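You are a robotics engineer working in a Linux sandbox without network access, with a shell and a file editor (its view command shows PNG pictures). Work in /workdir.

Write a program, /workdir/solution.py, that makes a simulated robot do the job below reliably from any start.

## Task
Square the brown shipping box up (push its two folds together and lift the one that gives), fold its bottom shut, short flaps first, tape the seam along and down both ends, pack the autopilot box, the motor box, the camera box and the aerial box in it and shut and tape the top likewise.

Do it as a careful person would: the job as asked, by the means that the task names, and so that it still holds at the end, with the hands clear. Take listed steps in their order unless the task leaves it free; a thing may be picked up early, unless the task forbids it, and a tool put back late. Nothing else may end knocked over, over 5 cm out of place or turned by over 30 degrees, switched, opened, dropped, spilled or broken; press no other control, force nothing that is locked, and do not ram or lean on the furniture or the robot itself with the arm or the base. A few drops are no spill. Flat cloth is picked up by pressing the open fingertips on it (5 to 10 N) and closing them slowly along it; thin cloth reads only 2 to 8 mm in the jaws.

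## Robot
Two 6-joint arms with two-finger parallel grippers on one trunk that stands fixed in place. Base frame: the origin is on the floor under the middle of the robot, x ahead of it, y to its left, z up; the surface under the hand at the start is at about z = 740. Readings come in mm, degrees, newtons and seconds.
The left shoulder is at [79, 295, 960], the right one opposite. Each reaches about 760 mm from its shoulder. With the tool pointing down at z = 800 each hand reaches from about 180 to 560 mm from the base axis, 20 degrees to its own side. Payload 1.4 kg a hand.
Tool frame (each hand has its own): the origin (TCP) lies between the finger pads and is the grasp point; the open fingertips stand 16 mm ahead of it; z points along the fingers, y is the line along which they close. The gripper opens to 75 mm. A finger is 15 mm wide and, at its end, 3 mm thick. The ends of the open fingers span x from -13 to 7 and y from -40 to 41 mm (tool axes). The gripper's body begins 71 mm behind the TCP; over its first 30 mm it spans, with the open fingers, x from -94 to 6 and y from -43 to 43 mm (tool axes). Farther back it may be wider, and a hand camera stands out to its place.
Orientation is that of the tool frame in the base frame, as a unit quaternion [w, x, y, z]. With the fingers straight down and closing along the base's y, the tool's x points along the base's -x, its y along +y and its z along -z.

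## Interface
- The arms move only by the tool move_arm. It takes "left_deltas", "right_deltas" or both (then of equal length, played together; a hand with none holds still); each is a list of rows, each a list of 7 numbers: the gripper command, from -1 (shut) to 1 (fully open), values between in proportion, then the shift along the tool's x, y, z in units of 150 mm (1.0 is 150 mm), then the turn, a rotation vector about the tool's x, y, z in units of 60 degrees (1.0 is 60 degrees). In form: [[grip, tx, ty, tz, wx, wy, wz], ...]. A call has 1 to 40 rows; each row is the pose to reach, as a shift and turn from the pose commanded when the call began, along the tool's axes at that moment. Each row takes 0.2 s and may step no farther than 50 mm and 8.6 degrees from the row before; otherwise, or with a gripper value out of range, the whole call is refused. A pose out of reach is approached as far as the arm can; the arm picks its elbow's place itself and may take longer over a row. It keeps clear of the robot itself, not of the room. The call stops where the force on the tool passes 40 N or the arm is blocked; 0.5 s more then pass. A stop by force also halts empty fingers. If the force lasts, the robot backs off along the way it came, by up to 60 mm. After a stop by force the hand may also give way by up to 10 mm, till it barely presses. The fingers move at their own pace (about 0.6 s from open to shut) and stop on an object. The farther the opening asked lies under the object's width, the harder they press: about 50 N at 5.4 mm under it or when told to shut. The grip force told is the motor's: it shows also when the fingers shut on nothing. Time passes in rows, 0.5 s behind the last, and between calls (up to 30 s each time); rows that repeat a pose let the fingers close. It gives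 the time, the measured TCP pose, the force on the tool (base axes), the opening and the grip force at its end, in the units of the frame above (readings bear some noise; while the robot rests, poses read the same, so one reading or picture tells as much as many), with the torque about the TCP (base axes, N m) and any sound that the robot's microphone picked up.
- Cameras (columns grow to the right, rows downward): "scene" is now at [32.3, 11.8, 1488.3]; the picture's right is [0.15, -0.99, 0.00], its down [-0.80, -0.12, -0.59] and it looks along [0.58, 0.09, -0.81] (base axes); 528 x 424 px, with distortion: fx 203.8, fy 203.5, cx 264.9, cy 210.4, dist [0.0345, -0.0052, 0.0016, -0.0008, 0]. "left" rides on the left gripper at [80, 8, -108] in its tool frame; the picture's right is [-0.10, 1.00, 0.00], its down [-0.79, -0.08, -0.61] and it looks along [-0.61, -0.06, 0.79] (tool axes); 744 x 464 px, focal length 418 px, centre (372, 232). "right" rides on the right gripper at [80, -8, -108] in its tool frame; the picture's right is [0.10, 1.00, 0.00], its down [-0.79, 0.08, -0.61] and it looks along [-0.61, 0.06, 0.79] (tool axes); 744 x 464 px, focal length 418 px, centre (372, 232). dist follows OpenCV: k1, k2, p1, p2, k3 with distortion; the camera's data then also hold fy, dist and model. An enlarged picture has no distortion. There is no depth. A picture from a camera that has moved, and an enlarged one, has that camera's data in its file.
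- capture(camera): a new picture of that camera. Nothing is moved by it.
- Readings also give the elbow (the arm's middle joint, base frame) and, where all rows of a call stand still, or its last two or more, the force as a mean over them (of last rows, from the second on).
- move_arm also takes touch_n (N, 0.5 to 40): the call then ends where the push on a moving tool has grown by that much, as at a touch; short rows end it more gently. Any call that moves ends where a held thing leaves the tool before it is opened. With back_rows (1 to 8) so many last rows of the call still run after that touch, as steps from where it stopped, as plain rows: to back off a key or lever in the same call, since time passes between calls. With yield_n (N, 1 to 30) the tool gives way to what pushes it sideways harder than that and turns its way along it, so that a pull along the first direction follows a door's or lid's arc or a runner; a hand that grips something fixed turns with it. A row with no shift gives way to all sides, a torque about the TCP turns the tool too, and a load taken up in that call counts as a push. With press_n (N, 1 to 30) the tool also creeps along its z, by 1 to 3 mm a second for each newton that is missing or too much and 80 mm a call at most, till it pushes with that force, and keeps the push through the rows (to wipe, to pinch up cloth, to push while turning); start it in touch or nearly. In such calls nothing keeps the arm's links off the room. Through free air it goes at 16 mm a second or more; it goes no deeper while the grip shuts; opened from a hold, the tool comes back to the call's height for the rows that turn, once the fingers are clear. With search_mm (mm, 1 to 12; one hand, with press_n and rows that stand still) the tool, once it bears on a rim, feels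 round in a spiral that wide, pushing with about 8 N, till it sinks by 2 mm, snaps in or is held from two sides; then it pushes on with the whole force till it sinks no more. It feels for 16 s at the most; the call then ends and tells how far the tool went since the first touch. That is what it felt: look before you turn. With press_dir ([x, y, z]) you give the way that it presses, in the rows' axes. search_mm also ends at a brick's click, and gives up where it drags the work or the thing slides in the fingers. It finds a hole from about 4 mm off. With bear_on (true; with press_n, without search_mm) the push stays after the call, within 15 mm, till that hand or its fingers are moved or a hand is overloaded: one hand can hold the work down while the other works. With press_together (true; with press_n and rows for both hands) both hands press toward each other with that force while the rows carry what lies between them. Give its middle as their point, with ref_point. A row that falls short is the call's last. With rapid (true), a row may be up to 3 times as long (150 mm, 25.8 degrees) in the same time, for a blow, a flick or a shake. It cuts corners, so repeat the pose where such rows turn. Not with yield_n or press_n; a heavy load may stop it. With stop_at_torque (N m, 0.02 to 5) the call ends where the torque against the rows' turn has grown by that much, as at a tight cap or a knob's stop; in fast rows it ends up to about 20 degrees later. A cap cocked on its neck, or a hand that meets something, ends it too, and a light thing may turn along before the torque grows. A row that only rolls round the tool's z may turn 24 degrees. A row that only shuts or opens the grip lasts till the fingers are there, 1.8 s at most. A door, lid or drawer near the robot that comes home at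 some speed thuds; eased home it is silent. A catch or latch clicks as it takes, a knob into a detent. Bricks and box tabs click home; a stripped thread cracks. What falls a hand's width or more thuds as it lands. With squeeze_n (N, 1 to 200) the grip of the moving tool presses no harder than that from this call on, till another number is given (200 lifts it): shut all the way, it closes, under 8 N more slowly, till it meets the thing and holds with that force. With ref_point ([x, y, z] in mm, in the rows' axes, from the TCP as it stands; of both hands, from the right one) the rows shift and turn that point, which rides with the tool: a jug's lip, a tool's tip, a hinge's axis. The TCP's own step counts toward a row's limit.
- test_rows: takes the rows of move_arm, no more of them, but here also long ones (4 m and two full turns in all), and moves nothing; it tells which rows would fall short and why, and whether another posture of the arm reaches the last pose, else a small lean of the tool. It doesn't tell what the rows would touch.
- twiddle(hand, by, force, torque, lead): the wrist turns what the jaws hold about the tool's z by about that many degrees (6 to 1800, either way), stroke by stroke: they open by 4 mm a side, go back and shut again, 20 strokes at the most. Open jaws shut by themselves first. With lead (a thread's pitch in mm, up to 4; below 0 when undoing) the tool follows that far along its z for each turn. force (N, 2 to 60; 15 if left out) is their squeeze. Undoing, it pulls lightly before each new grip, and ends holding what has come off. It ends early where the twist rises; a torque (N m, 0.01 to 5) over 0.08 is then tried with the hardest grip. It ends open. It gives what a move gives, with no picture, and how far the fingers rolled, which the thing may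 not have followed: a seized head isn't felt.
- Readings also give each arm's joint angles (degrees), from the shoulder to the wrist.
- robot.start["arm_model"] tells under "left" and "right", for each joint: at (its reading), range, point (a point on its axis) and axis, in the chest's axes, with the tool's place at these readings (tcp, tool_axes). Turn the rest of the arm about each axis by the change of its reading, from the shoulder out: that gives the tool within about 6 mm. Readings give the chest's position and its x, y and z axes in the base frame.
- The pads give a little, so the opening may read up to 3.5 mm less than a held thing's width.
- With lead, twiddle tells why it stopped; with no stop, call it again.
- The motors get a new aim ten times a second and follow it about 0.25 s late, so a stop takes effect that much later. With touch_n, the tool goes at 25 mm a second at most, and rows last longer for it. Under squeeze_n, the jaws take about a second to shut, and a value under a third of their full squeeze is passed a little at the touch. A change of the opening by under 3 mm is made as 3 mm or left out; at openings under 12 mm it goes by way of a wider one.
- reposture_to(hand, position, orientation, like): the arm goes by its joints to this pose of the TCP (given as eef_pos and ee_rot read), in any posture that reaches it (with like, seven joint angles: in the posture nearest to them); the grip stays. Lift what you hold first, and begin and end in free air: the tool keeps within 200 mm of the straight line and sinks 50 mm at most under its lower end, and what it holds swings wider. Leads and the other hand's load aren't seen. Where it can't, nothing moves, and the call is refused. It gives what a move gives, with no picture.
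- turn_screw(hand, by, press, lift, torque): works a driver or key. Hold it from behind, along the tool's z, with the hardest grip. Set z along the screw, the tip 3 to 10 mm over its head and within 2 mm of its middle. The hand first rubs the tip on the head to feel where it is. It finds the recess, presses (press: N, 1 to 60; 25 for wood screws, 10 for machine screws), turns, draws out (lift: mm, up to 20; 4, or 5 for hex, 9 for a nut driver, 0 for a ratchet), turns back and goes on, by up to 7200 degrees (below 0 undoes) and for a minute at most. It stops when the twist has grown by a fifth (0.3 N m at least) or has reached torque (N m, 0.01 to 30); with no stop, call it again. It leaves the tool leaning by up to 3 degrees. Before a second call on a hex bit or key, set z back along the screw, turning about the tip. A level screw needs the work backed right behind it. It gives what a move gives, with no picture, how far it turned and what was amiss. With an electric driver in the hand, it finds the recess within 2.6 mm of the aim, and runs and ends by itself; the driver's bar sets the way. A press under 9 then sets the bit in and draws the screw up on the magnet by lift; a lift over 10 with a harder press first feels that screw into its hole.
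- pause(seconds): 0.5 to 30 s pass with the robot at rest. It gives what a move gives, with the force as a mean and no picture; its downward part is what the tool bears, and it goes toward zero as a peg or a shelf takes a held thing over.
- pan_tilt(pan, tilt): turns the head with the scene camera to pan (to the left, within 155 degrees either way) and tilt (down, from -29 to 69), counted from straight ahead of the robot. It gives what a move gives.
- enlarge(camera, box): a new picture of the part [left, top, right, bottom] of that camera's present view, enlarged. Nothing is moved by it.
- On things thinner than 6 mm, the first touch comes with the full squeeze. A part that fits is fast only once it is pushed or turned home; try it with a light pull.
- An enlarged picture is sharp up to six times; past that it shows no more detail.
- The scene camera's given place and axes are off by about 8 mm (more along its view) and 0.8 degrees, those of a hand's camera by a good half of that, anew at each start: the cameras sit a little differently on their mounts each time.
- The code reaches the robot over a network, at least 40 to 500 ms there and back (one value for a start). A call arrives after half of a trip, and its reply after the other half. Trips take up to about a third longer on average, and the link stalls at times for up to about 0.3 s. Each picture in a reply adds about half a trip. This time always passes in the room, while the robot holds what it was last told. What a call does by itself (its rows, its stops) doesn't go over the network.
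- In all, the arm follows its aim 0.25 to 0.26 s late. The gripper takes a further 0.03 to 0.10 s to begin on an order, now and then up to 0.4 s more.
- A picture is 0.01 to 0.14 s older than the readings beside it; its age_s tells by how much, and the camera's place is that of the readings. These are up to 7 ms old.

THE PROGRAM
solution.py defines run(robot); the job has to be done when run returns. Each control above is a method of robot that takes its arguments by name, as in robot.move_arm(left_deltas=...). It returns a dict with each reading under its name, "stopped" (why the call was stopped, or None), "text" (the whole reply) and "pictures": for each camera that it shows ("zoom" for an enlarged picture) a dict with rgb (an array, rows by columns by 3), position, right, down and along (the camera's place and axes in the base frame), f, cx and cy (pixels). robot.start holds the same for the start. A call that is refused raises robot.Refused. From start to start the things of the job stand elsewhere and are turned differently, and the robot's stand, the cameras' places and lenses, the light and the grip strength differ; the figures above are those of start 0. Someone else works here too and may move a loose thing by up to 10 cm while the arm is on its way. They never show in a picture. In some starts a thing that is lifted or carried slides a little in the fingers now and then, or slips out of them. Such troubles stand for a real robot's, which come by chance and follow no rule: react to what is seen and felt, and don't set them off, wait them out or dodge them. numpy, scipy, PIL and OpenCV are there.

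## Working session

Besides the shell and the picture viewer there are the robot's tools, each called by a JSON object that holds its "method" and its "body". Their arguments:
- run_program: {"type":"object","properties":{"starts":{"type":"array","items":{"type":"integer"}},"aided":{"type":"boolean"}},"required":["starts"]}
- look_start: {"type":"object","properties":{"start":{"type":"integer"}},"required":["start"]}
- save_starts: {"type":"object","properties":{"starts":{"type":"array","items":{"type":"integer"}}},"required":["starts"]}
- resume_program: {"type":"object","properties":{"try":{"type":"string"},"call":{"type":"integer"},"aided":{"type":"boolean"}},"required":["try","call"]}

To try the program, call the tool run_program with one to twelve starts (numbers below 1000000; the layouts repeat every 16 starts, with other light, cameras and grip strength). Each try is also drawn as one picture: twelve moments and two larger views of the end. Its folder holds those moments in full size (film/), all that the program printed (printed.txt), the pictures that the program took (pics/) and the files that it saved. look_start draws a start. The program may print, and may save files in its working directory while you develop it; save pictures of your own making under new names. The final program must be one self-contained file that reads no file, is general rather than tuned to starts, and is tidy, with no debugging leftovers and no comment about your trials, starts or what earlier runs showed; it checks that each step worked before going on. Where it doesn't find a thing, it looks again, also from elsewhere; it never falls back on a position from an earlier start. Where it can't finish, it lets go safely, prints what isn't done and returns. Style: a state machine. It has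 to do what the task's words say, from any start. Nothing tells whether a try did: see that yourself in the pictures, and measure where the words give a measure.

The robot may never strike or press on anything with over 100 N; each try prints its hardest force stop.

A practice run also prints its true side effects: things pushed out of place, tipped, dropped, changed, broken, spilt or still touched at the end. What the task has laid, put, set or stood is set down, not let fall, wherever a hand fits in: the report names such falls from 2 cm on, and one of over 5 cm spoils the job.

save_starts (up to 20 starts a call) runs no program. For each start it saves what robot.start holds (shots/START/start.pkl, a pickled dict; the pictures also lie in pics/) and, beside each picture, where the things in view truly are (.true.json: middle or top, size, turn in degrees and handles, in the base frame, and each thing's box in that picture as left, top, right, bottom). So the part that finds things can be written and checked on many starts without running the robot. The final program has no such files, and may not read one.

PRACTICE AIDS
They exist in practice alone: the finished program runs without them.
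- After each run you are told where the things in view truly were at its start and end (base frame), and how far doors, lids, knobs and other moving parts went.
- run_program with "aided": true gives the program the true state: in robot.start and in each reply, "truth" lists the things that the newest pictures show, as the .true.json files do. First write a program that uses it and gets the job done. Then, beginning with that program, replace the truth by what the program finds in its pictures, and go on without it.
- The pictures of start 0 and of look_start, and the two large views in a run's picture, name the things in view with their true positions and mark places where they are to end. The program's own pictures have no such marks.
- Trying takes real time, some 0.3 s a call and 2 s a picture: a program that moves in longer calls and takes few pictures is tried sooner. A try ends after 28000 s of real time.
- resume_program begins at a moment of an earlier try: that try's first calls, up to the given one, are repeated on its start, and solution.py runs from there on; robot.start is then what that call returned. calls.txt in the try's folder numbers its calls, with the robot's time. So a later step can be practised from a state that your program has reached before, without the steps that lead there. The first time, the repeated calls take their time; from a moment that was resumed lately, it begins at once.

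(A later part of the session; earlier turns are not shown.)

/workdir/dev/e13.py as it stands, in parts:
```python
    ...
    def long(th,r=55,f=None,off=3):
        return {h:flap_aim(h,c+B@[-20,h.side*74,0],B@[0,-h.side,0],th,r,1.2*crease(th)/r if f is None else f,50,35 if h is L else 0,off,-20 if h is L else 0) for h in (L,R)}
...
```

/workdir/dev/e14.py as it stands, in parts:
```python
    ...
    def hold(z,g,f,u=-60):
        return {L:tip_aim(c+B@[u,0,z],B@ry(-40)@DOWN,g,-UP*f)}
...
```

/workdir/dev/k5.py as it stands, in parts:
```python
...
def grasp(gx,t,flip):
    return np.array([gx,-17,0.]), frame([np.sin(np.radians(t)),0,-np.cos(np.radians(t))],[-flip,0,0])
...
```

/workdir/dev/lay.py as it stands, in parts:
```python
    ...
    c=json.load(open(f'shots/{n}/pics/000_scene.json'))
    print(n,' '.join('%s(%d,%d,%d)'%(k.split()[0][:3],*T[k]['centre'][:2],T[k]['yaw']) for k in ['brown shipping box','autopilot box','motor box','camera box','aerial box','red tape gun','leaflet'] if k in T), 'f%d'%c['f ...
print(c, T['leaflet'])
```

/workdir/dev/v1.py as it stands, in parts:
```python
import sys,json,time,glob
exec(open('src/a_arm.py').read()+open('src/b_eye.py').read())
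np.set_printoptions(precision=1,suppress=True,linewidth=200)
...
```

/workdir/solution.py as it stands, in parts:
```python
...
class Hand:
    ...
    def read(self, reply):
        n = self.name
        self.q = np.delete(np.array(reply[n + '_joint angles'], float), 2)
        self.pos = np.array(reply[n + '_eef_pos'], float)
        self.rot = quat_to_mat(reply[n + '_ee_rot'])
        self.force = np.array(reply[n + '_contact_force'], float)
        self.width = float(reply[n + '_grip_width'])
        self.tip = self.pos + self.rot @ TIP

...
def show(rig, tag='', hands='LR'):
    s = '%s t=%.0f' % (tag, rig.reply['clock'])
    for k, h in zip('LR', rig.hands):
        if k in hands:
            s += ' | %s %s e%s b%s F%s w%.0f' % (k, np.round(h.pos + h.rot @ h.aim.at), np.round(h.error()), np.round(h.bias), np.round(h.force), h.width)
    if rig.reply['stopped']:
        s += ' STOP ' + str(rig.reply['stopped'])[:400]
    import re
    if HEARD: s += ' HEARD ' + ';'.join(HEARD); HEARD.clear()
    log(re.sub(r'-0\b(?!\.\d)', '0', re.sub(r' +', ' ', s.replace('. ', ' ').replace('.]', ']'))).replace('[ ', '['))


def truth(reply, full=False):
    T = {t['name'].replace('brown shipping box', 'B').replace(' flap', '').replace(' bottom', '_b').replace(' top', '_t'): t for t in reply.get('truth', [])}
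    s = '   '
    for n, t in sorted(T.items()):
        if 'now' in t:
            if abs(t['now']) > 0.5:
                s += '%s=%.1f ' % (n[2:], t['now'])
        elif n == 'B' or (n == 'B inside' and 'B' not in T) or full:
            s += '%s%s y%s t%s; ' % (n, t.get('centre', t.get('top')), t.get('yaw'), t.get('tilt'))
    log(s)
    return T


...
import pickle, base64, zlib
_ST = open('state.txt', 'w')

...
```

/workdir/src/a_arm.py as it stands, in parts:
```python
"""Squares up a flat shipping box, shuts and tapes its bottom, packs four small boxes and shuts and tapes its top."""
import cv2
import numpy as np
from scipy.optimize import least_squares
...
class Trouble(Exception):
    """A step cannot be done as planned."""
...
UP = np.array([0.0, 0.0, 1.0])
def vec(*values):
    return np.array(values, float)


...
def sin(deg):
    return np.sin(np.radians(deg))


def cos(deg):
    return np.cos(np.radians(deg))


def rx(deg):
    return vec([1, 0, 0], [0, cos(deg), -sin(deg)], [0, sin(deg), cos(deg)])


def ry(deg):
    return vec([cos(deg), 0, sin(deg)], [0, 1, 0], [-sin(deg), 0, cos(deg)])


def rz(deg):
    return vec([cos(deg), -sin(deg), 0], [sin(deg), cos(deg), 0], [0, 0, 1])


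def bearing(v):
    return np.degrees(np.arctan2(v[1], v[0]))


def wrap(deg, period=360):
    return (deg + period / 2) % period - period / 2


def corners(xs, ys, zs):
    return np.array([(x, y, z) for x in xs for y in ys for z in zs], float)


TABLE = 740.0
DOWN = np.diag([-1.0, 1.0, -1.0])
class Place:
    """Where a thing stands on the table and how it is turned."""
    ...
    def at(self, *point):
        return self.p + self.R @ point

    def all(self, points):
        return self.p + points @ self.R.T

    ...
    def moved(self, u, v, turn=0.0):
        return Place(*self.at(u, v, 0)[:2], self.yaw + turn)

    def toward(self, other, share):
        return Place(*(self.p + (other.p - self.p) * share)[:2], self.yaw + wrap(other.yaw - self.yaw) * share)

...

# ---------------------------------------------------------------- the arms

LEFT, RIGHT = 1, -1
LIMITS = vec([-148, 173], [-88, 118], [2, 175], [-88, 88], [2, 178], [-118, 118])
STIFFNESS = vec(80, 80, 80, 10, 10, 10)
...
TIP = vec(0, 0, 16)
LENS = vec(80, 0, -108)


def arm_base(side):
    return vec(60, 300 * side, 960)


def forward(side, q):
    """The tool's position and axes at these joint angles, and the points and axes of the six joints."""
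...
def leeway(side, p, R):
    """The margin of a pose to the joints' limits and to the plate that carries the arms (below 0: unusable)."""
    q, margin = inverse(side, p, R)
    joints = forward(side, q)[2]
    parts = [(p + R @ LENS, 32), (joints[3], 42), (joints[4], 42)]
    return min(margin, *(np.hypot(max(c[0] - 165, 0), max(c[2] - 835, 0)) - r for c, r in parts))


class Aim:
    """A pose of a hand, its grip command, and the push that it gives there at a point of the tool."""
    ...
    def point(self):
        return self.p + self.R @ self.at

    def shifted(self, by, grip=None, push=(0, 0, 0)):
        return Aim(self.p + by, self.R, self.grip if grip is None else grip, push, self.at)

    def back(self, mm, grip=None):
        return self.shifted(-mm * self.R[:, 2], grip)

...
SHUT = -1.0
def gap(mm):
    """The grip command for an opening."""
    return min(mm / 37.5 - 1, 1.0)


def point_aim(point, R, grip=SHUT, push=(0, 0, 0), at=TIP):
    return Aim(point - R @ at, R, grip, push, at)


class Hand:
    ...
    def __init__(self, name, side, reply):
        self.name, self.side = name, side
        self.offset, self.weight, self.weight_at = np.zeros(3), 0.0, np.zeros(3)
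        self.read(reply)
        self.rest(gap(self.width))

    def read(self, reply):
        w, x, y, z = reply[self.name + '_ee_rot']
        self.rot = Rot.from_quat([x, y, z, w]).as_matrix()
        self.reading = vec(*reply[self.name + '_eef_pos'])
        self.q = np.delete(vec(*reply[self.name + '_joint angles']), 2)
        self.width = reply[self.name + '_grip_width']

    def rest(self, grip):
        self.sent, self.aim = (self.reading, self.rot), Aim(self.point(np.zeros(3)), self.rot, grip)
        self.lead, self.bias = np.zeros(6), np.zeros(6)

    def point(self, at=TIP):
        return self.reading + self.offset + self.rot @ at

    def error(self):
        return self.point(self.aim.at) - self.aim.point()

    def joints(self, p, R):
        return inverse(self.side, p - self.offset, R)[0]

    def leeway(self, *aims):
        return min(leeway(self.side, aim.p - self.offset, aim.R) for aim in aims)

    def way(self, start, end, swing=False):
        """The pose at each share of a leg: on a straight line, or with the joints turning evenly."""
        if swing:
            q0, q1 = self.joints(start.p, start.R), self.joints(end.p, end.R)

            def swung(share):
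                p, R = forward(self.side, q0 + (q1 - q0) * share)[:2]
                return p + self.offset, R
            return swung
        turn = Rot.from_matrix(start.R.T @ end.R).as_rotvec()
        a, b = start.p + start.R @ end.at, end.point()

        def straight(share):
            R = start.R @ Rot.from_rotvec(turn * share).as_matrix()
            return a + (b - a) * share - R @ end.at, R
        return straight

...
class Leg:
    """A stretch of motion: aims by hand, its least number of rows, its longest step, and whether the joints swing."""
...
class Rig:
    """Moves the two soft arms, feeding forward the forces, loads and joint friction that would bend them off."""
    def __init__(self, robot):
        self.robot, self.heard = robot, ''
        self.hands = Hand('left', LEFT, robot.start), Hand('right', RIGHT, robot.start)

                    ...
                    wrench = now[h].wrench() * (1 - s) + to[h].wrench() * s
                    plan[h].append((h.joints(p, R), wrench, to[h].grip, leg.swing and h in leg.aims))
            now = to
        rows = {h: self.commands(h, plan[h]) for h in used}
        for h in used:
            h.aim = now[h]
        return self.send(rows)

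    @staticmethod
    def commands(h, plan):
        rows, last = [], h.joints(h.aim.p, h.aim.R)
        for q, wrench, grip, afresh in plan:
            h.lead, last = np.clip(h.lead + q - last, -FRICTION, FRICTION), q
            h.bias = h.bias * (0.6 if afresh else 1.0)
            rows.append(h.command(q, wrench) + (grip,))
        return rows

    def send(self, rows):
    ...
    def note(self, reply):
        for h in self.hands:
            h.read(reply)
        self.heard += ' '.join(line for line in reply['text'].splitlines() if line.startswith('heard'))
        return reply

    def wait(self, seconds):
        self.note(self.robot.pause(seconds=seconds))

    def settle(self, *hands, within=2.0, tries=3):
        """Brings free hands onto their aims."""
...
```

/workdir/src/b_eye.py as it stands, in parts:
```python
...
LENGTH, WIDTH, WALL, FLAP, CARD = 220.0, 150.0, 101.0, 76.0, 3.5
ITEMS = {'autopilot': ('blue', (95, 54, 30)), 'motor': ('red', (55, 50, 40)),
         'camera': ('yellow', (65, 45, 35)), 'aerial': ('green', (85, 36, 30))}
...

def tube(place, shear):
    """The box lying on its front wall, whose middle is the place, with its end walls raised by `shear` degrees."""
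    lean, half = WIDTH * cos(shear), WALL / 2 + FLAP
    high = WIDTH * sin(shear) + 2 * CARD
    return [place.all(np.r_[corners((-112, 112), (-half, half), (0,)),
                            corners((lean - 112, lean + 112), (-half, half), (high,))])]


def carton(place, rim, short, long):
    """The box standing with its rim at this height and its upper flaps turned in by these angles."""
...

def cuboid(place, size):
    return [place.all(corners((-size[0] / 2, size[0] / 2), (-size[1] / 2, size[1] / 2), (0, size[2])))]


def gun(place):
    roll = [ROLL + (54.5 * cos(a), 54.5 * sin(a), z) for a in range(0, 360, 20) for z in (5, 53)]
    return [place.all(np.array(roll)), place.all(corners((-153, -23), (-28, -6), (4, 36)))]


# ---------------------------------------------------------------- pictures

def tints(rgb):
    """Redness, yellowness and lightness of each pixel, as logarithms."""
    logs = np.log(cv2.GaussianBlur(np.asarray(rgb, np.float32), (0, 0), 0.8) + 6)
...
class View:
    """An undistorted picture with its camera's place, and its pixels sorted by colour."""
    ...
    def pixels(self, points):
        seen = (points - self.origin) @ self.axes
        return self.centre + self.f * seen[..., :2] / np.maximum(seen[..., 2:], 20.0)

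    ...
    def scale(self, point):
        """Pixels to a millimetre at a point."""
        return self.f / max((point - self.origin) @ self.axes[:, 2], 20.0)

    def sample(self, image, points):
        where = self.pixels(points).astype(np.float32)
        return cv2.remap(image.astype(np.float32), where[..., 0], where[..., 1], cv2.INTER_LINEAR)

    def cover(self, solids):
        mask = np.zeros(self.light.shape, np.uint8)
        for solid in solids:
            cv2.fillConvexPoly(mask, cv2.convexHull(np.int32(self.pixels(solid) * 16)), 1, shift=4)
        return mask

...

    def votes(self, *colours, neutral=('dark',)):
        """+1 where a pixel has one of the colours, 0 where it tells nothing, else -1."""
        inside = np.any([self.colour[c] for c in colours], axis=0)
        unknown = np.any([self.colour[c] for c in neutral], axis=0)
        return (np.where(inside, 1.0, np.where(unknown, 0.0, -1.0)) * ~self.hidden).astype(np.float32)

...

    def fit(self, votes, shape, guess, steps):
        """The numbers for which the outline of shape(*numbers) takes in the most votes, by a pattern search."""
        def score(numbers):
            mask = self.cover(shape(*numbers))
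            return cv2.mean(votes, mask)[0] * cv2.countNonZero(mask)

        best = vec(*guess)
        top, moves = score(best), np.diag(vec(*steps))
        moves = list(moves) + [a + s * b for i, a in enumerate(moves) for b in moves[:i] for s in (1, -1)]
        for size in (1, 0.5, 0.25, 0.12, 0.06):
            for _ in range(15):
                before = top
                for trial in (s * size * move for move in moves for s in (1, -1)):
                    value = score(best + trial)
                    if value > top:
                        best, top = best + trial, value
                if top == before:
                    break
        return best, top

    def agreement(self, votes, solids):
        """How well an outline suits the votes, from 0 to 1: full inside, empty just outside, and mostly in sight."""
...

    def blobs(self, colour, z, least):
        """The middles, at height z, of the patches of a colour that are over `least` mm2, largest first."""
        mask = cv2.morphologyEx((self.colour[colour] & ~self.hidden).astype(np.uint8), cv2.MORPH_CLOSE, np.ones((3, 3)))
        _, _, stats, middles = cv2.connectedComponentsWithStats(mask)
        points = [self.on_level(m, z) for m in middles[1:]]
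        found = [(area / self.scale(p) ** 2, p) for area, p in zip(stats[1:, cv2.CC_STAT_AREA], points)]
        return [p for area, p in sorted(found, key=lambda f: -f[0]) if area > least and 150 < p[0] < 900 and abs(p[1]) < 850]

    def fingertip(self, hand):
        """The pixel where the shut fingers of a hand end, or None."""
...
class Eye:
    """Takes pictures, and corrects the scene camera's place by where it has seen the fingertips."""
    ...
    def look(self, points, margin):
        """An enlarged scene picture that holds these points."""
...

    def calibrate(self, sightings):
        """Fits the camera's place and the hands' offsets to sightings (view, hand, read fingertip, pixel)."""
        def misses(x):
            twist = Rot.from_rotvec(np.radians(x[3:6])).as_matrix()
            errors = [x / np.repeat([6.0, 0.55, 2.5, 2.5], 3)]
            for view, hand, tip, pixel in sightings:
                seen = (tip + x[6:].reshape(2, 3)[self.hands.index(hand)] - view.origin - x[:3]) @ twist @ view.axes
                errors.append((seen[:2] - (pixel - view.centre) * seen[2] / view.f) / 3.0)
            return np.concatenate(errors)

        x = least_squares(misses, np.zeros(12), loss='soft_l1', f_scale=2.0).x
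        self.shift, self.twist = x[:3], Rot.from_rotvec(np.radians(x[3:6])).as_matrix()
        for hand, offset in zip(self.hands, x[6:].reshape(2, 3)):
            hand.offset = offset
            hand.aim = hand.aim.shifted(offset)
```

View /workdir/mont.png

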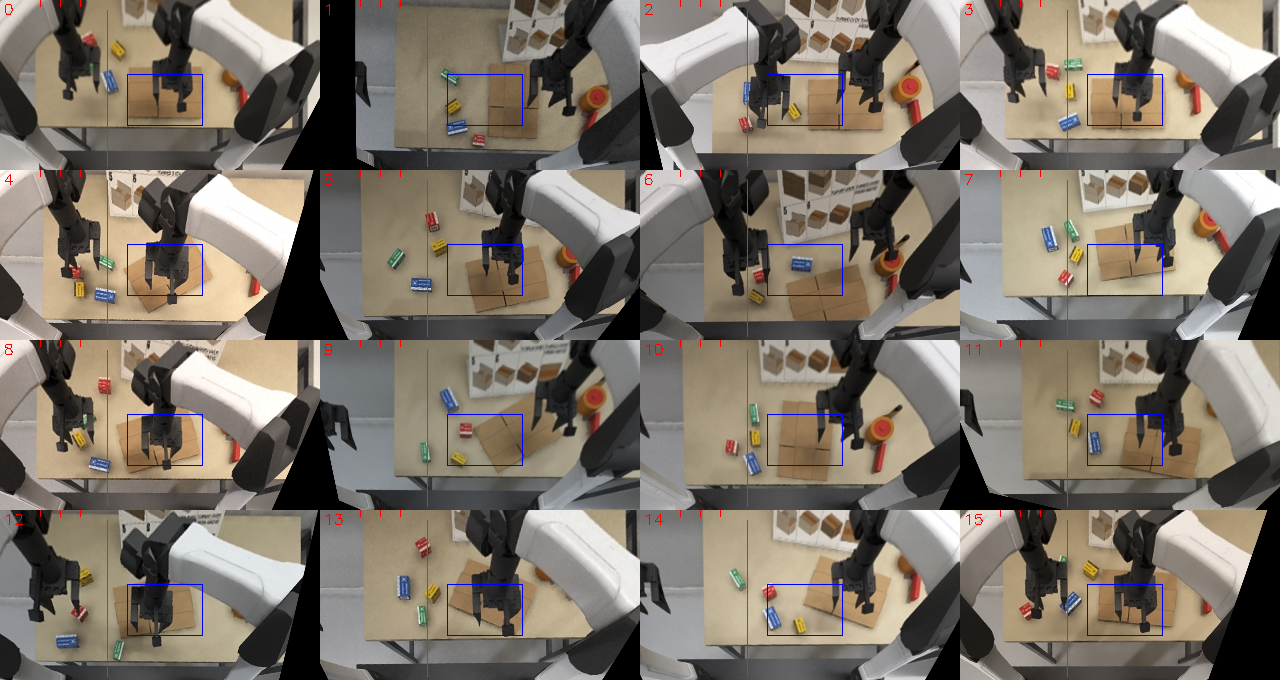

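```bash
cd /workdir; python3 - <<'E'
s=open('src/a_arm.py').read()
s=s.replace('''import cv2
import numpy''','''from itertools import product

import cv2
import numpy''')
s=s.replace('''

# ---------------------------------------------------------------- the arms
''','''

class Block:
    """The room that solids (arrays of points) take up, as an upright cuboid turned like a place."""

    def __init__(self, place, solids):
        points = place.local(np.concatenate(solids))
        self.place, self.low, self.high = place, points.min(axis=0), points.max(axis=0)

    def distance(self, points):
        local = self.place.local(points)
        return np.linalg.norm(np.maximum(np.maximum(self.low - local, local - self.high), 0), axis=-1)


def lean(heading, tilt, side=0.0):
    """A tool that points down, but by `tilt` toward the heading and by `side` to the left of it."""
    return rz(heading) @ rx(side) @ ry(-tilt) @ DOWN


# ---------------------------------------------------------------- the arms
''')
s=s.replace('''LENS = vec(80, 0, -108)
''','''LENS = vec(80, 0, -108)
GRIPPER = vec([-46, 0, -100, 48], [-44, 0, -160, 44], [25, 0, -120, 28], [80, 0, -108, 29])
FINGER = vec([-3, 2, 10, 6], [-11, 7, -10, 12], [-22, 11, -33, 17], [-38, 14, -55, 22])
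''')
s=s.replace('''        self.offset, self.weight, self.weight_at = np.zeros(3), 0.0, np.zeros(3)
        self.read(reply)
        self.rest(gap(self.width))
''','''        self.offset = np.zeros(3)
        self.bear()
        self.read(reply)
        self.rest(gap(self.width))

    def bear(self, weight=0.0, at=(0, 0, 0), bulk=()):
        """Notes what the hand holds: its weight, where that acts, and balls (x, y, z, radius) round it."""
        self.weight, self.weight_at, self.bulk = weight, vec(*at), np.reshape(bulk, (-1, 4))
''')
s=s.replace('''    def way(self, start, end, swing=False):''','''    def azimuth(self, point):
        return bearing(point - arm_base(self.side))

    def posed(self, q, grip=None):
        p, R = forward(self.side, q)[:2]
        return Aim(p + self.offset, R, grip)

    def balls(self, aim):
        """Balls round the hand, its forearm and its load: their centres and radii."""
        finger = FINGER + (0, 18.75 * (1 + (self.aim.grip if aim.grip is None else aim.grip)), 0, 0)
        parts = np.r_[GRIPPER, finger, finger * (1, -1, 1, 1), self.bulk]
        elbow, wrist, swivel = forward(self.side, self.joints(aim.p, aim.R))[2][2:5] + self.offset
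        arm = [swivel, wrist, wrist + (elbow - wrist) / 3, wrist + (elbow - wrist) / 1.5]
        return np.r_[aim.p + parts[:, :3] @ aim.R.T, arm], np.r_[parts[:, 3], 42, 45, 42, 42]

    def room(self, aim, blocks, others=()):
        """How far the hand keeps from the table, from each block, and from each other set of balls."""
        centres, radii = self.balls(aim)
        gaps = [centres[:, 2] - TABLE] + [block.distance(centres) for block in blocks]
        gaps += [np.min(np.linalg.norm(centres[:, None] - c, axis=2) - r, axis=1) for c, r in others]
        return np.min(np.array(gaps) - radii, axis=1)

    def route(self, aim, blocks, others):
        """Three aims between which the joints can swing to an aim, raising the arm as far as things in the way need."""
        q0, q1 = self.joints(self.aim.p, self.aim.R), self.joints(aim.p, aim.R)
        need = np.minimum(20, np.minimum(self.room(self.aim, blocks, others), self.room(aim, blocks, others)) - 3)
        least, best = min(self.leeway(self.aim), 0.0) - 0.4, (-np.inf, None)
        raises = [vec(0, -up, fold, 0, 0, 0) for up, fold in ((0, 0), (10, 0), (22, 0), (22, 14), (38, 0), (45, 22))]
        for a, b in sorted(product(raises, raises), key=lambda pair: np.abs(pair).sum()):
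            stops = [q0, q0 + a, q1 + b, q1]
            way = [q for u, v in zip(stops, stops[1:]) for q in np.linspace(u, v, int(np.abs(v - u).max() / 5) + 2)]
            aims = [self.posed(q, aim.grip) for q in way]
            if self.leeway(*aims) > least and all(np.allclose(self.joints(m.p, m.R), q, atol=1) for m, q in zip(aims, way)):
                spare = min(np.min(self.room(m, blocks, others) - need) for m in aims)
                best = max(best, (spare, stops), key=lambda b: b[0])
                if spare >= 0:
                    break
        if best[0] < -18:
            raise Trouble('the %s hand finds no way to %s' % (self.name, np.round(aim.p)))
        return [self.posed(q, aim.grip) for q in best[1][1:3]] + [aim]

    def way(self, start, end, swing=False):''')
s=s.replace('''    @staticmethod
    def commands(h, plan):''','''    def do(self, *legs):
        if not self.go(*legs):
            raise Trouble('a move was stopped: %s' % self.stopped)

    def travel(self, aims, blocks):
        """Takes hands through free air to their aims."""
        routes = {}
        for h, aim in aims.items():
            others = [o.balls(a) for o in self.hands if o is not h for a in (o.aim, aims.get(o, o.aim))]
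            routes[h] = h.route(aim, blocks, others)
        now, legs = {h: h.aim for h in aims}, []
        for stage in zip(*routes.values()):
            to = dict(zip(routes, stage))
            if any(np.linalg.norm(to[h].p - now[h].p) > 0.5 for h in aims):
                legs.append(Leg(to, swing=True))
            now = to
        self.do(*legs or [aims])

    @staticmethod
    def commands(h, plan):''')
s=s.replace("self.robot, self.heard = robot, ''","self.robot, self.heard, self.stopped = robot, '', None")
s=s.replace('''            h.read(reply)
        self.heard +=''','''            h.read(reply)
        self.stopped = reply['stopped']
        self.heard +=''')
open('src/a_arm.py','w').write(s)

s=open('src/b_eye.py').read()
s=s.replace('''def tube(place, shear):
    """The box lying on its front wall, whose middle is the place, with its end walls raised by `shear` degrees."""
    lean, half = WIDTH * cos(shear), WALL / 2 + FLAP
    high = WIDTH * sin(shear) + 2 * CARD
    return [place.all(np.r_[corners((-112, 112), (-half, half), (0,)),
                            corners((lean - 112, lean + 112), (-half, half), (high,))])]
''','''def tube(place, shear, far):
    """The box on a long wall, whose middle is the place: its end walls raised by `shear`, its far flaps `far` long."""
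    shift, ends = WIDTH * cos(shear), (-WALL / 2 - FLAP, WALL / 2 + far)
    return [place.all(np.r_[corners((-112, 112), ends, (0,)),
                            corners((shift - 112, shift + 112), ends, (WIDTH * sin(shear) + 2 * CARD,))])]
''')
s=s.replace('''def cuboid(place, size):
    return [place.all(corners((-size[0] / 2, size[0] / 2), (-size[1] / 2, size[1] / 2), (0, size[2])))]
''','''def cuboid(place, length, width, height):
    return [place.all(corners((-length / 2, length / 2), (-width / 2, width / 2), (0, height)))]
''')
s=s.replace('''

# ---------------------------------------------------------------- pictures
''','''

class Thing:
    """A thing on the table: its outline is shape(place, *form), and it looks the same when turned by `period`."""

    def __init__(self, name, colour, shape, form=(), period=180):
        self.name, self.colour, self.shape, self.form, self.period = name, colour, shape, form, period
        self.place = None

    def solids(self, place=None):
        return self.shape(place or self.place, *self.form)

    def block(self, place=None):
        return Block(place or self.place, self.solids(place))


# ---------------------------------------------------------------- pictures
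''')
old=s[s.index("    def votes(self, *colours"):s.index("    def fit(self")]
s=s.replace(old,'''    def any(self, *colours):
        return np.any([self.colour[c] for c in colours], axis=0)

    def votes(self, colour):
        """For each pixel, how far it speaks for (up to 1) or against (down to -1) a thing of this colour."""
        printed = ('blue', 'green', 'red', 'yellow')
        if colour == 'brown':
            votes = np.where(self.any('brown', 'orange'), 1.0, np.where(self.any('dark', *printed), 0.0, -1.0))
        elif colour == 'orange':
            votes = np.where(self.any('orange', 'red'), 1.0, np.where(self.any('dark'), 0.0, -1.0))
        else:
            votes = np.where(self.any(colour), 1.0, np.where(self.warmth < -0.13, 0.7, -0.3))
            votes = np.where(self.any('beige', *(c for c in printed if c != colour)), -1.0, votes)
            votes = np.where(self.any('dark'), 0.0, votes)
        return (votes * ~self.hidden).astype(np.float32)

''')
s=s.replace('''        top, moves = score(best), np.diag(vec(*steps))
        moves = list(moves) + [a + s * b for i, a in enumerate(moves) for b in moves[:i] for s in (1, -1)]''','''        top, moves = score(best), [move for move in np.diag(vec(*steps)) if move.any()]
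        moves += [a + s * b for i, a in enumerate(moves) for b in moves[:i] for s in (1, -1)]''')
s=s.replace('''    def blobs(self, colour''','''    def find(self, thing, seeds, loose=()):
        """The best fit of a thing from these places, with steps `loose` for its form: (agreement, place, form)."""
        def shape(x, y, yaw, *form):
            return thing.shape(Place(x, y, yaw), *form)

        votes = self.votes(thing.colour)
        steps = (14, 14, 8) + (loose or (0,) * len(thing.form))
        fits = [self.fit(votes, shape, (s.x, s.y, s.yaw, *thing.form), steps) for s in seeds]
        if not fits:
            return 0.0, None, None
        best = max(fits, key=lambda fit: fit[1])[0]
        return self.agreement(votes, shape(*best)), Place(*best[:3]), tuple(best[3:])

    def blobs(self, colour''')
s=s.replace('''        return [p for area, p in sorted(found, key=lambda f: -f[0]) if area > least and 150 < p[0] < 900 and abs(p[1]) < 850]''','''        found.sort(key=lambda blob: -blob[0])
        return [p for area, p in found if area > least and 130 < p[0] < 850 and abs(p[1]) < 850]''')
open('src/b_eye.py','w').write(s)
E
cat > src/c_job.py <<'E'


# ---------------------------------------------------------------- the job

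HEAD = -12, 57
WORKSPACE = corners((200, 760), (-760, 480), (TABLE,))
PARKED = {LEFT: vec(-62, -10, 110, 70, 90, 0), RIGHT: vec(-85, -10, 110, 70, 90, 0)}
ASIDE = vec(-25, -8, 104, 66, 90, 0)
SURE = 0.7
RIM = {'bottom': WALL + FLAP, 'top': WALL + CARD}
# Where each small box goes (along and across the big one), how the tool tilts and leans, and where along it it is held.
PACKING = {'autopilot': (54, 36, 15, 20, -30), 'motor': (22, -37, 11, -20, -3),
           'camera': (-45, -38, -10, -20, 22), 'aerial': (-48, 42, -10, 20, 27)}


def crease(angle):
    """The moment (N mm) that holds a short flap at an angle."""
    return np.interp(angle, [0, 22, 60, 95, 160], [50, 140, 210, 220, 240])


class Grasp:
    """How the jaws sit on a small box, in that box's axes."""

    def __init__(self, item, turn, tilt, side=0.0, along=0.0):
        self.turn, self.tilt, self.along = turn, tilt, along
        self.R = lean(turn, tilt, side)
        self.width = item.form[0] if abs(sin(turn)) > 0.7 else item.form[1]
        self.point = rz(turn) @ (along, 0, max(item.form[2] - 8.0, 22.0))

    def aim(self, place, grip):
        return Aim(place.at(*self.point), place.R @ self.R, grip)

    def bulk(self, item):
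        radius = item.form[2] / 2
        spots = corners(*((radius - size / 2, size / 2 - radius) for size in item.form[:2]), (radius,))
        return np.c_[(spots - self.point) @ self.R, np.full(len(spots), radius + 3)]


class Job:
    """The state machine: each state does one step, checks it, and names the next state."""

    def __init__(self, robot):
        self.rig = Rig(robot)
        self.left, self.right = self.hands = self.rig.hands
        self.eye = Eye(robot, self.hands)
        self.box = Thing('shipping box', 'brown', tube, (2.0, FLAP), 360)
        self.gun = Thing('tape gun', 'orange', gun, (), 360)
        self.loose = [Thing(name, colour, cuboid, size) for name, (colour, size) in ITEMS.items()]
        self.end, self.done = 'bottom', []
        self.ground = self.station = self.packing = self.taping = self.gun_home = self.held = None

    # ------------------------------------------------------------ moving about and looking

    def blocks(self, *but):
        things = [t for t in [self.box, self.gun] + self.loose if t.place and t not in but and t is not self.held]
        return [thing.block() for thing in things]

    def travel(self, aims, *but):
        self.rig.travel(aims, self.blocks(*but))

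    def stand_aside(self, *hands):
        self.travel({h: h.posed(ASIDE, SHUT) for h in hands or self.hands})

    def park(self, *hands):
        self.travel({h: h.posed(PARKED[h.side], SHUT) for h in hands or self.hands})

    def glance(self, thing, loose=()):
        """Looks for a thing at and round its last place. Tells whether it is there, and notes where."""
        last = thing.place
        view = self.eye.look(np.concatenate(thing.solids()), 115)
        fit = view.find(thing, [last], loose)
        if fit[0] < 0.8 or not fit[1].near(last, 20, 12):
            fit = max(fit, view.find(thing, self.seeds(thing, view), loose), key=lambda f: f[0])
        if fit[0] >= SURE:
            self.note(thing, *fit[1:])
        return fit[0] >= SURE

    @staticmethod
    def seeds(thing, view):
        """Places from which to fit a thing: on each patch of its colour, turned every way."""
        middle = np.concatenate(thing.solids(Place(0, 0, 0))).mean(axis=0)
        spots = view.blobs(thing.colour, middle[2], 8000 if thing.colour == 'brown' else 150)[:3]
        return [Place(*spot[:2], yaw).moved(*-middle[:2]) for spot in spots for yaw in range(0, thing.period, 45)]

    @staticmethod
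    def note(thing, place, form):
        last = thing.place or place
        if thing.shape is tube and form[0] < 15 and abs(wrap(place.yaw - last.yaw)) > 90:
            place = place.moved(WIDTH, 0, 180)
        thing.place, thing.form = Place(place.x, place.y, last.yaw + wrap(place.yaw - last.yaw, thing.period)), form

    def search(self, thing, view, loose=()):
        """Looks for a thing in a picture of the whole table, and then closely."""
        for seed in self.seeds(thing, view)[::thing.period // 45]:
            near = [s for s in self.seeds(thing, view) if s.near(seed, 250 if thing is self.box else 120, 360)]
            self.note(thing, *view.find(thing, near, loose)[1:])
            if self.glance(thing, loose):
                return True
        return False

    def locate(self, thing, loose=()):
        """Finds a thing anew: near its last place, else all over the table with the arms out of the way."""
        if not (thing.place and self.glance(thing, loose)):
            self.park()
            if not self.search(thing, self.eye.look(WORKSPACE, 0), loose):
                raise Trouble('the %s is not to be seen' % thing.name)
        return thing.place

    def on_table(self, place, length, width):
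        """The share of a rectangle that lies on bare table, or on things that will have gone."""
        spots = np.meshgrid(np.linspace(-length / 2, length / 2, 9), np.linspace(-width / 2, width / 2, 9), 0.0)
        cells = np.int32((place.all(np.reshape(spots, (3, -1)).T)[:, :2] + (0, 1000)) / 5)
        return self.ground[tuple(np.clip(cells, 0, np.array(self.ground.shape) - 1).T)].mean()

    # ------------------------------------------------------------ getting ready

    def calibrate(self):
        """Shows the fingertips to the scene camera, to learn how its place and the hands' readings differ."""
        self.eye.turn(*HEAD)
        sightings = []
        for x, y, z, heading, tilt in ((370, 120, 965, 40, 65), (500, 130, 870, 25, 50), (400, 75, 860, 35, 50),
                                       (380, 270, 850, 5, 45)):
            tips = {h: vec(x, y * h.side - 40, z) for h in self.hands}
            self.travel({h: point_aim(tip, lean(-heading * h.side, tilt)) for h, tip in tips.items()})
            for h in self.hands:
                view = self.eye.look(h.point(), 130)
                pixel = view.fingertip(h)
                if pixel is not None:
                    sightings.append((view, h, h.point(), pixel))
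        if len(sightings) < 4:
            raise Trouble('the fingertips are not to be seen')
        self.eye.calibrate(sightings)
        return 'survey'

    def survey(self):
        """Finds every thing and the free table, and chooses where to work."""
        self.park()
        view = self.eye.look(WORKSPACE, 0)
        for thing in [self.box, self.gun] + self.loose:
            if not self.search(thing, view):
                self.locate(thing)
        self.tell_ends()
        self.gun_home = self.gun.place
        grid = np.stack(np.meshgrid(np.arange(0, 1000, 5.0), np.arange(-1000, 1000, 5.0), TABLE, indexing='ij'), -1)[:, :, 0]
        ground = view.sample(view.any('beige'), grid) > 0.5
        for thing in [self.box] + self.loose:
            ground |= view.sample(cv2.dilate(view.cover(thing.solids()), np.ones((9, 9), np.uint8)), grid) > 0.5
        self.ground = cv2.medianBlur(ground.astype(np.uint8), 5)
        x = max((455, 465, 445, 435), key=lambda x: round(self.on_table(Place(x, -125, -90), 400, 284), 2))
        self.station, self.packing, self.taping = Place(x, -50, -90), Place(405, -5, -90), Place(min(x, 450), -50, -33)
        return 'clear'

    def tell_ends(self):
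        """The slots between the flat box's upper flaps lie nearer to its left fold, which tells its ends apart."""
        view = self.eye.look(self.box.solids()[0], 20)

        def darkness(place):
            spots = np.stack(np.meshgrid(np.arange(15.0, 66), np.r_[-112:-65, 65:112], 7.0), -1)[:, :, 0]
            light = view.sample(view.light, place.all(spots))
            return np.mean(np.median(light, axis=1) - light.min(axis=1))

        self.box.place = max(self.box.place, self.box.place.moved(WIDTH, 0, 180), key=darkness)

    # ------------------------------------------------------------ carrying the small boxes

    def lane(self):
        """The room that the shipping box and the hands round it will need."""
        steps = [self.box.place.moved(75, 0).toward(self.station.moved(75, 0), s).moved(-75, 0) for s in np.linspace(0, 1, 7)]
        work = Block(Place(0, 0, 0), [corners((150, 600), (-330, 150), (TABLE, TABLE + 250))])
        return [work] + [self.box.block(place) for place in steps]

    def packing_block(self):
        return Block(self.packing, carton(self.packing, RIM['top'], 0, 0))

    def fits(self, item, grasp, place, blocks):
        """Whether the left hand can come down on a small box at a place, and go up again."""
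        down = grasp.aim(place, gap(min(grasp.width + 30, 75)))
        aims = down, down.shifted(UP * 50)
        return self.left.leeway(*aims) > 2.5 and all(np.min(self.left.room(aim, blocks)) > 2 for aim in aims)

    def grasps(self, item, place, blocks):
        """The grasps that the left hand can take on a small box, the straightest first."""
        turns = (0, 180, 90, 270) if item.form[0] < 60 else (0, 180)
        options = product(turns, (0, 15, -15) if item.form[1] < 52 else (0,), (0, 15, -15, 30, 42, 50), (0, 12, -12, 22, -22))
        for turn, skew, tilt, side in sorted(options, key=lambda o: abs(o[1]) + abs(o[2]) / 5 + abs(o[3]) + o[0] % 180 / 20):
            if self.fits(item, Grasp(item, turn + skew, tilt, side), place, blocks):
                yield Grasp(item, turn + skew, tilt, side), Grasp(item, turn, tilt)

    def packing_grasp(self, item, place, blocks):
        _, _, tilt, _, along = PACKING[item.name]
        grasps = [Grasp(item, turn, tilt, 0, along) for turn in (0, 180)]
        return next((g for g in grasps if self.fits(item, g, place, blocks + [self.packing_block()])), None)

    def spots(self, item, keep_off):
        """Free places for a small box from which it can be packed, the nearest first."""
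        others = [t.block() for t in self.loose if t is not item]
        places = [Place(x, y, yaw) for x in range(260, 600, 20) for y in range(200, 540, 20) for yaw in (0, 90, -45, 45)]
        for place in sorted(places, key=lambda p: np.linalg.norm(p.p - item.place.p) + abs(p.yaw) / 2):
            rim = place.all(corners(*(np.linspace(-size / 2, size / 2, 5) for size in item.form[:2]), (1,)))
            if (all(block.distance(rim).min() > 22 for block in others + keep_off)
                    and self.on_table(place, item.form[0] + 40, item.form[1] + 40) == 1
                    and self.packing_grasp(item, place, others)):
                yield place

    def shift(self, item, keep_off):
        """Carries a small box to a free place. Tells whether there was a way."""
        blocks = self.blocks(item)
        for (taken, held), _ in zip(self.grasps(item, item.place, blocks), range(4)):
            for place in (p.moved(0, 0, turn) for p in self.spots(item, keep_off) for turn in (0, 180)):
                if self.fits(item, held, place, blocks):
                    if self.pick(item, taken):
                        self.put(item, held, place)
                    return True
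        return False

    def pick(self, item, grasp):
        """Takes a small box up. Tells whether it was still where it had been seen."""
        h, rig = self.left, self.rig
        down = grasp.aim(item.place, 1.0)
        self.travel({h: down.shifted(UP * 50)})
        rig.settle(h)
        rig.do(Leg({h: down}, step=14))
        rig.settle(h, tries=2)
        if h.error()[2] < 9:
            rig.do(Leg({h: Aim(grip=SHUT)}, rows=4))
        if not grasp.width - 9 < h.width < grasp.width + 5:
            rig.do(Leg({h: Aim(grip=1.0)}, rows=3), {h: down.shifted(UP * 50)})
            raise Trouble('the %s box was missed' % item.name)
        self.held = item
        h.bear(1.2, bulk=grasp.bulk(item))
        rig.do(Leg({h: down.shifted(UP * 50, SHUT)}, step=20))
        return True

    def put(self, item, grasp, place):
        h, rig = self.left, self.rig
        down = grasp.aim(place, SHUT)
        self.travel({h: down.shifted(UP * 50)})
        rig.do(Leg({h: down.shifted(UP * 10)}, step=16), Leg({h: down.shifted(-UP * 2)}, step=6))
        h.bear()
        item.place, self.held = place, None
        rig.do(Leg({h: Aim(grip=gap(grasp.width + 24))}, rows=3), Leg({h: Aim(down.p + UP * 50)}, step=25))

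    def clear(self):
        """Takes the small boxes that are in the way to the left of the table."""
        lane = self.lane()
        self.park(self.left)
        for item in self.loose:
            self.locate(item)
        in_way = [item for item in self.loose
                  if min(block.distance(item.solids()[0]).min() for block in lane) < 12
                  or not next(self.grasps(item, item.place, [self.packing_block()]), None)]
        if not in_way:
            return 'drag'
        if not any(self.shift(item, lane) for item in sorted(in_way, key=lambda item: -item.place.y)):
            raise Trouble('the %s box cannot be moved out of the way' % in_way[0].name)
        return 'clear'

    # ------------------------------------------------------------ squaring the box up

    def drag(self):
        """Slides the flat box to the station under the fingertips, stroke by stroke."""
        self.stand_aside()
        place = self.locate(self.box)
        if place.near(self.station, 11, 3):
            return 'square'
        start, goal = place.moved(75, 0), self.station.moved(75, 0)
        end = start.toward(goal, min(1.0, 48 / max(abs(wrap(goal.yaw - start.yaw)), 1)))
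        holds = self.drag_holds(start, end)
        if not holds:
            end = Place(*start.toward(goal, 0.7).p[:2], start.yaw)
            holds = self.drag_holds(start, end, alone=True)
        if not holds:
            raise Trouble('the flat box is out of reach')

        def tips(share, height, press=0.0, pull=0.0):
            aims = {}
            for h, (spot, tilt) in holds.items():
                tip, way = start.toward(end, share).at(*spot, height), end.at(*spot, 0) - start.at(*spot, 0)
                push = pull * way / max(np.linalg.norm(way), 12) - UP * press
                aims[h] = point_aim(tip, lean(h.azimuth(tip), tilt), SHUT, push)
            return aims

        self.travel(tips(0, 45))
        self.rig.do(Leg(tips(0, 7), step=15), Leg(tips(0, 7, 5), rows=2),
                    *(Leg(tips(share, 7, 5, 3), step=16) for share in (0.15, 0.4, 0.7, 1)), Leg(tips(1, 7, 5, 3), rows=2),
                    Leg(tips(1, 7, 5), rows=1), Leg(tips(1, 10), rows=2), tips(1, 50))
        self.box.place = end.moved(-75, 0)
        return 'drag'

    def drag_holds(self, start, end, alone=False):
        """Where on the flat box, and how tilted, the fingers are to press."""
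        def holds(h, spots):
            for spot in spots:
                tips = [place.at(*spot, z) for place in (start, end) for z in (7, 50)]
                tilts = [t for t in (5, 15, 25, 35, 43) if h.leeway(*(point_aim(p, lean(h.azimuth(p), t)) for p in tips)) > 4]
                if tilts:
                    yield spot, tilts[0], vec(tips[0][1], tips[2][1])

        if alone:
            options = [{h: hold[:2]} for h in self.hands for hold in holds(h, [(0, 0), (40, 0), (-40, 0)])]
            return min(options, key=lambda o: sum(tilt + abs(spot[0]) for spot, tilt in o.values()), default=None)
        spots = list(product((-140, -80, 0, 80, 140), (-90, 0, 90)))
        pairs = [(a, b) for a, b in product(holds(self.left, spots), holds(self.right, spots)) if min(a[2] - b[2]) > 150]
        best = min(pairs, key=lambda p: p[0][1] + p[1][1] + np.linalg.norm(np.add(p[0][0], p[1][0])) / 4, default=None)
        return best and {self.left: best[0][:2], self.right: best[1][:2]}

    def raising(self, place, shear, force):
        """The right fingertip's aim as it pushes the lying box's right wall up to an angle."""
        along, across = vec(cos(shear), 0, sin(shear)), vec(-sin(shear), 0, cos(shear))
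        if shear <= 90:
            tip, push = WIDTH * along + (4, 0, -np.interp(shear, [10, 90], [4, 18])), vec(-force, 0, 0)
        else:
            tip, push = 130 * along - 4 * across, force * across
        R = place.R @ ry(np.interp(shear, [30, 100], [-3, 10])) @ rz(90) @ DOWN
        return point_aim(place.at(*tip + (113, 0, 0)), R, SHUT, place.R @ push)

    def square(self):
        """Pushes the flat box's two folds together and lifts the right one, till its walls stand."""
        left, right, rig = self.left, self.right, self.rig
        place = self.box.place.moved(0, -4)
        tool = {left: place.R @ ry(-33) @ rz(90) @ DOWN, right: place.R @ ry(-3) @ rz(90) @ DOWN}
        level = {left: 0.0, right: 0.0}

        def tip(h, u, z, push=(0, 0, 0)):
            return point_aim(place.at(u, 0, z + level[h]), tool[h], SHUT, place.R @ push)

        def squeeze(force, z):
            return Leg({left: tip(left, -113, 0, (0.7 * force, 0, -6 - 0.3 * force)),
                        right: tip(right, 263, z, (-force, 0, 0))}, step=12)

        def arc(shear, force):
            return Leg({left: tip(left, -113, 0, (0.7 * force, 0, -min(6, 2 + force) - 0.3 * force)),
                        right: self.raising(place, shear, force)}, step=15)

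        self.travel({left: tip(left, -127, 40), right: tip(right, 284, 40)})
        rig.do({left: tip(left, -127, 14), right: tip(right, 284, 14)})
        rig.settle(left, right)
        rig.do(Leg({left: tip(left, -127, -3, (0, 0, -6)), right: tip(right, 284, -3, (0, 0, -5))}, step=8))
        level.update({h: np.clip(h.point()[2] - TABLE, -10, 10) for h in self.hands})
        place = place.moved(place.local(left.point())[0] + 113, 0)
        rig.do({right: tip(right, 296, 6)}, Leg({right: tip(right, 263, 4, (-2, 0, 0))}, step=8), squeeze(4, 3), squeeze(8, 2))
        rig.do(squeeze(12, 16), squeeze(20, 16), squeeze(26, 16), Leg(squeeze(26, 18).aims, rows=3), arc(20, 12), arc(35, 8))
        if place.local(right.point())[0] < 252:
            rig.do(arc(55, 5), arc(75, 3), arc(90, 2), arc(99, 2))
            rig.wait(3)
            rig.do(arc(75, 0), arc(55, 0), arc(35, 0))
        rig.do(Leg({h: h.aim.shifted(0) for h in self.hands}, rows=2),
               {left: tip(left, -140, 60), right: right.aim.shifted(place.R @ (30, 0, 20))})
        self.box.place, self.box.form = place.moved(0, 4), (45.0, FLAP)
        return 'check_square'

    def check_square(self):
        self.stand_aside()
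        self.locate(self.box, (8, 0))
        shear = self.box.form[0]
        if shear < 25:
            self.box.form = (2.0, FLAP)
            return 'drag'
        return 'overbend' if shear < 84 else 'stand'

    def overbend(self):
        """Pins the box by a flap and bends its walls far over, so that they spring back to square."""
        left, right, rig = self.left, self.right, self.rig
        place, shear = self.box.place, self.box.form[0]
        tool = lean(place.yaw + 65, 42) @ rz(-90)

        def pin(v, z, force=0.0):
            return {left: point_aim(place.at(0, v, z), tool, SHUT, -UP * force)}

        beside = self.raising(place, shear, 0).shifted(place.R @ (28, 0, 0))
        self.travel({**pin(-150, 50), right: beside})
        rig.do(pin(-110, 16))
        rig.settle(left, right)
        rig.do(Leg(pin(-110, 2, 10), step=8))
        for _ in range(2 if shear < 70 else 1):
            rig.do(*(Leg({right: self.raising(place, a, 2)}, step=15) for a in np.linspace(shear, 130, 5)),
                   Leg({right: self.raising(place, 140, 6)}, step=10))
            rig.wait(4)
            rig.do(*(Leg({right: self.raising(place, a, 0)}, step=22) for a in (120, 100, 75)))
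            shear = 80
        rig.do(Leg(pin(-110, 4), rows=2), {**pin(-150, 50), right: right.aim.shifted(place.R @ (25, 0, 15))})
        self.box.form = (88.0, FLAP)
        return 'check_square'
E
cat > src/e_main.py <<'E'

    # ------------------------------------------------------------ running

    def let_go(self):
        """Frees both hands gently and draws them back."""
        self.rig.go(Leg({h: Aim() for h in self.hands}, rows=2))

    def run(self, state='calibrate'):
        visits, troubles = {}, 0
        while state:
            visits[state] = visits.get(state, 0) + 1
            try:
                if visits[state] > 12:
                    troubles = np.inf
                    raise Trouble('it does not succeed')
                state = getattr(self, state)()
            except (Trouble, self.rig.robot.Refused) as trouble:
                print('%s: %s' % (state, trouble))
                troubles += 1
                self.let_go()
                if troubles > 2:
                    return


def run(robot):
    Job(robot).run()
E
cat > dev/z_dev.py <<'E'


# ================================================================ development only
import base64, pickle, re, sys, traceback, zlib
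np.set_printoptions(precision=1, suppress=True, linewidth=200)
_LOG, _ST = open('log.txt', 'w'), open('state.txt', 'w')
DEV = dict(n=0, t=0.0, truth={}, reply=None)


def log(*a):
    s = ' '.join(str(x) for x in a)
    print(re.sub(r'-0\b(?!\.\d)', '0', re.sub(r' +', ' ', s.replace('. ', ' ').replace('.]', ']'))).replace('[ ', '['), file=_LOG, flush=True)


class Counted:
    def __init__(self, robot):
        self._r, self.start, self.Refused = robot, robot.start, robot.Refused

    def __getattr__(self, name):
        def call(**k):
            out = getattr(self._r, name)(**k)
            DEV['n'] += 1; DEV['t'] = out.get('clock', DEV['t']); DEV['reply'] = out
            if 'truth' in out:
                DEV['truth'] = {t['name'].replace('brown shipping box', 'B').replace(' flap', '').replace(' bottom', '_b').replace(' top', '_t'): t for t in out['truth']}
            return out
        return call


def freeze(o):
    if isinstance(o, np.ndarray): return ('nd', o.tolist(), str(o.dtype))
    if isinstance(o, np.generic): return o.item()
    if isinstance(o, (Place, Aim, Thing, Grasp)): return ('obj', type(o).__name__, freeze(vars(o)))
    if callable(o): return ('fn', o.__name__)
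    if isinstance(o, dict): return {k: freeze(v) for k, v in o.items()}
    if isinstance(o, list): return [freeze(v) for v in o]
    if isinstance(o, tuple): return ('tu', [freeze(v) for v in o])
    return o


def thaw(o):
    if isinstance(o, dict): return {k: thaw(v) for k, v in o.items()}
    if isinstance(o, list): return [thaw(v) for v in o]
    if isinstance(o, tuple):
        if o[0] == 'nd': return np.array(o[1], o[2])
        if o[0] == 'fn': return globals()[o[1]]
        if o[0] == 'tu': return tuple(thaw(v) for v in o[1])
        x = object.__new__(globals()[o[1]]); vars(x).update(thaw(o[2])); return x
    return o


def dump(job, state):
    d = dict(job={k: v for k, v in vars(job).items() if k not in ('rig', 'left', 'right', 'hands', 'eye', 'held', 'visits') and not callable(v)},
             held=job.held and job.held.name, hands=[vars(h) for h in job.hands], eye={k: getattr(job.eye, k) for k in ('shift', 'twist', 'tints')})
    print(DEV['n'], state, base64.b64encode(zlib.compress(pickle.dumps(freeze(d), 2))).decode(), file=_ST, flush=True)


def angles():
    return ' '.join('%s=%.0f' % (n[2:].replace(' wall', 'W'), t['now']) for n, t in sorted(DEV['truth'].items()) if abs(t.get('now', 0)) > 2.5 and n not in ('B back wall', 'B right wall'))


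def true_place(thing):
    T = DEV['truth']
    if thing.name == 'shipping box':
        if thing.shape is carton:
            t = T.get('B inside'); b = T.get('B')
            if t: return Place(*t['top'][:2], t['yaw'])
            return None
        t = T.get('B')
    else:
        t = T.get('red tape gun' if thing.name == 'tape gun' else thing.name + ' box')
    return t and Place(*t['centre'][:2], t['yaw'])


def instrument(job):
    rig = job.rig
    go, glance, find, cal, tipf = rig.go, job.glance, View.find, job.eye.calibrate, View.fingertip

    def go2(*legs):
        ok = go(*legs)
        fr = [f for f in traceback.extract_stack()[:-1] if f.name not in ('do', 'travel', 'go2')][-1]
        used = [h for h in job.hands if any(h in getattr(l, 'aims', l) for l in legs)]
        r = DEV['reply']
        log('    .%s:%d #%d t%.0f' % (fr.name, fr.lineno, DEV['n'], DEV['t']), *('%s%s e%s F%s w%.0f' % (h.name[0].upper(), np.round(h.point(h.aim.at)), np.round(h.error()), np.round(r[h.name + '_contact_force']), h.width) for h in used),
            rig.heard.replace('heard: ', '!'), '' if ok else 'STOP ' + str(rig.stopped)[:200])
        return ok

    def find2(self, thing, seeds, loose=()):
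        out = find(self, thing, seeds, loose)
        DEV['agree'] = DEV.get('agree', []) + [round(out[0], 2)]
        return out

    def glance2(thing, *a, **k):
        DEV['agree'] = []
        ok = glance(thing, *a, **k)
        p, t = thing.place, true_place(thing)
        err = 'err(%.0f %.0f %.0f)' % (p.x - t.x, p.y - t.y, wrap(p.yaw - t.yaw, min(thing.period, 180))) if t else ''
        log('  see #%d' % DEV['n'], thing.name.split()[0], 'ok' if ok else 'NO', DEV['agree'], '(%.0f %.0f %.0f)' % (p.x, p.y, p.yaw), np.round(thing.form) if thing is job.box else '', err, angles() if thing is job.box else '')
        return ok

    def cal2(s):
        cal(s)
        e = job.eye
        res = [(v.pixels(v.origin + (t + h.offset - v.origin - e.shift) @ e.twist) - px) / v.scale(t) for v, h, t, px in s]
        log('  cal', len(s), 'shift', e.shift, 'twist', np.degrees(Rot.from_matrix(e.twist).as_rotvec()), 'off', *(h.offset for h in job.hands), 'res', np.round(np.ravel(res)))

    def tip2(self, hand):
        px = tipf(self, hand)
        log('    tip #%d' % DEV['n'], hand.name, px, None if px is None else (px - self.pixels(hand.point())) / self.scale(hand.point()))
        return px

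    rig.go, job.glance, View.find, job.eye.calibrate, View.fingertip = go2, glance2, find2, cal2, tip2

    def staged(name, fn):
        def state():
            if name in STOP_AT and DEV.setdefault('seen', {}).get(name, 0) >= STOP_AT[name]:
                dump(job, name); log('== stop before', name, '#%d t%.0f' % (DEV['n'], DEV['t'])); return None
            DEV.setdefault('seen', {})[name] = DEV.get('seen', {}).get(name, 0) + 1
            dump(job, name); log('== %s #%d t%.0f' % (name, DEV['n'], DEV['t']))
            try:
                return fn()
            except Exception as e:
                log('!! %s' % type(e).__name__, str(e)[:250], [(f.name, f.lineno) for f in traceback.extract_tb(e.__traceback__)][1:])
                raise
        return state
    for name in STATES:
        if hasattr(job, name): setattr(job, name, staged(name, getattr(job, name)))


STATES = 'calibrate survey clear drag square check_square overbend stand short_flaps ready_gun swivel long_flaps hold tape lay pack stow_gun finish recover'.split()


def run(robot):
    job = Job(Counted(robot)); state = 'calibrate'
    if RESUME:
        DEV['n'], state = int(RESUME[0]), RESUME[1]
        d = thaw(pickle.loads(zlib.decompress(base64.b64decode(RESUME[2]))))
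        vars(job).update(d['job']); vars(job.eye).update(d['eye'])
        job.held = next((t for t in job.loose + [job.gun, job.box] if t.name == d['held']), None)
        for h, v in zip(job.hands, d['hands']): vars(h).update(v)
        job.eye.turn(*HEAD)
    instrument(job)
    job.run(state)
    log('== end #%d t%.0f' % (DEV['n'], DEV['t']))
E
cat > dev/build.sh <<'E'
#!/bin/bash
# build.sh final | build.sh "{'stand':0}" [TRY CALL [STATE]]
cd /workdir
cat src/*.py > solution.py
if [ "$1" != final ]; then
  echo "STOP_AT = ${1:-{\}}" >> solution.py
  if [ -n "$2" ]; then l=($(grep "^$3 " runs/$2/state.txt | tail -1)); [ -z "${l[2]}" ] && echo NO STATE
    echo "RESUME = ('${l[0]}', '${4:-${l[1]}}', '${l[2]}')" >> solution.py
  else echo "RESUME = None" >> solution.py; fi
  cat dev/z_dev.py >> solution.py
fi
python3 -m py_compile solution.py
E
chmod +x dev/build.sh; dev/build.sh "{'stand':0}"; wc -l solution.py
```

```text
1227 solution.py
```

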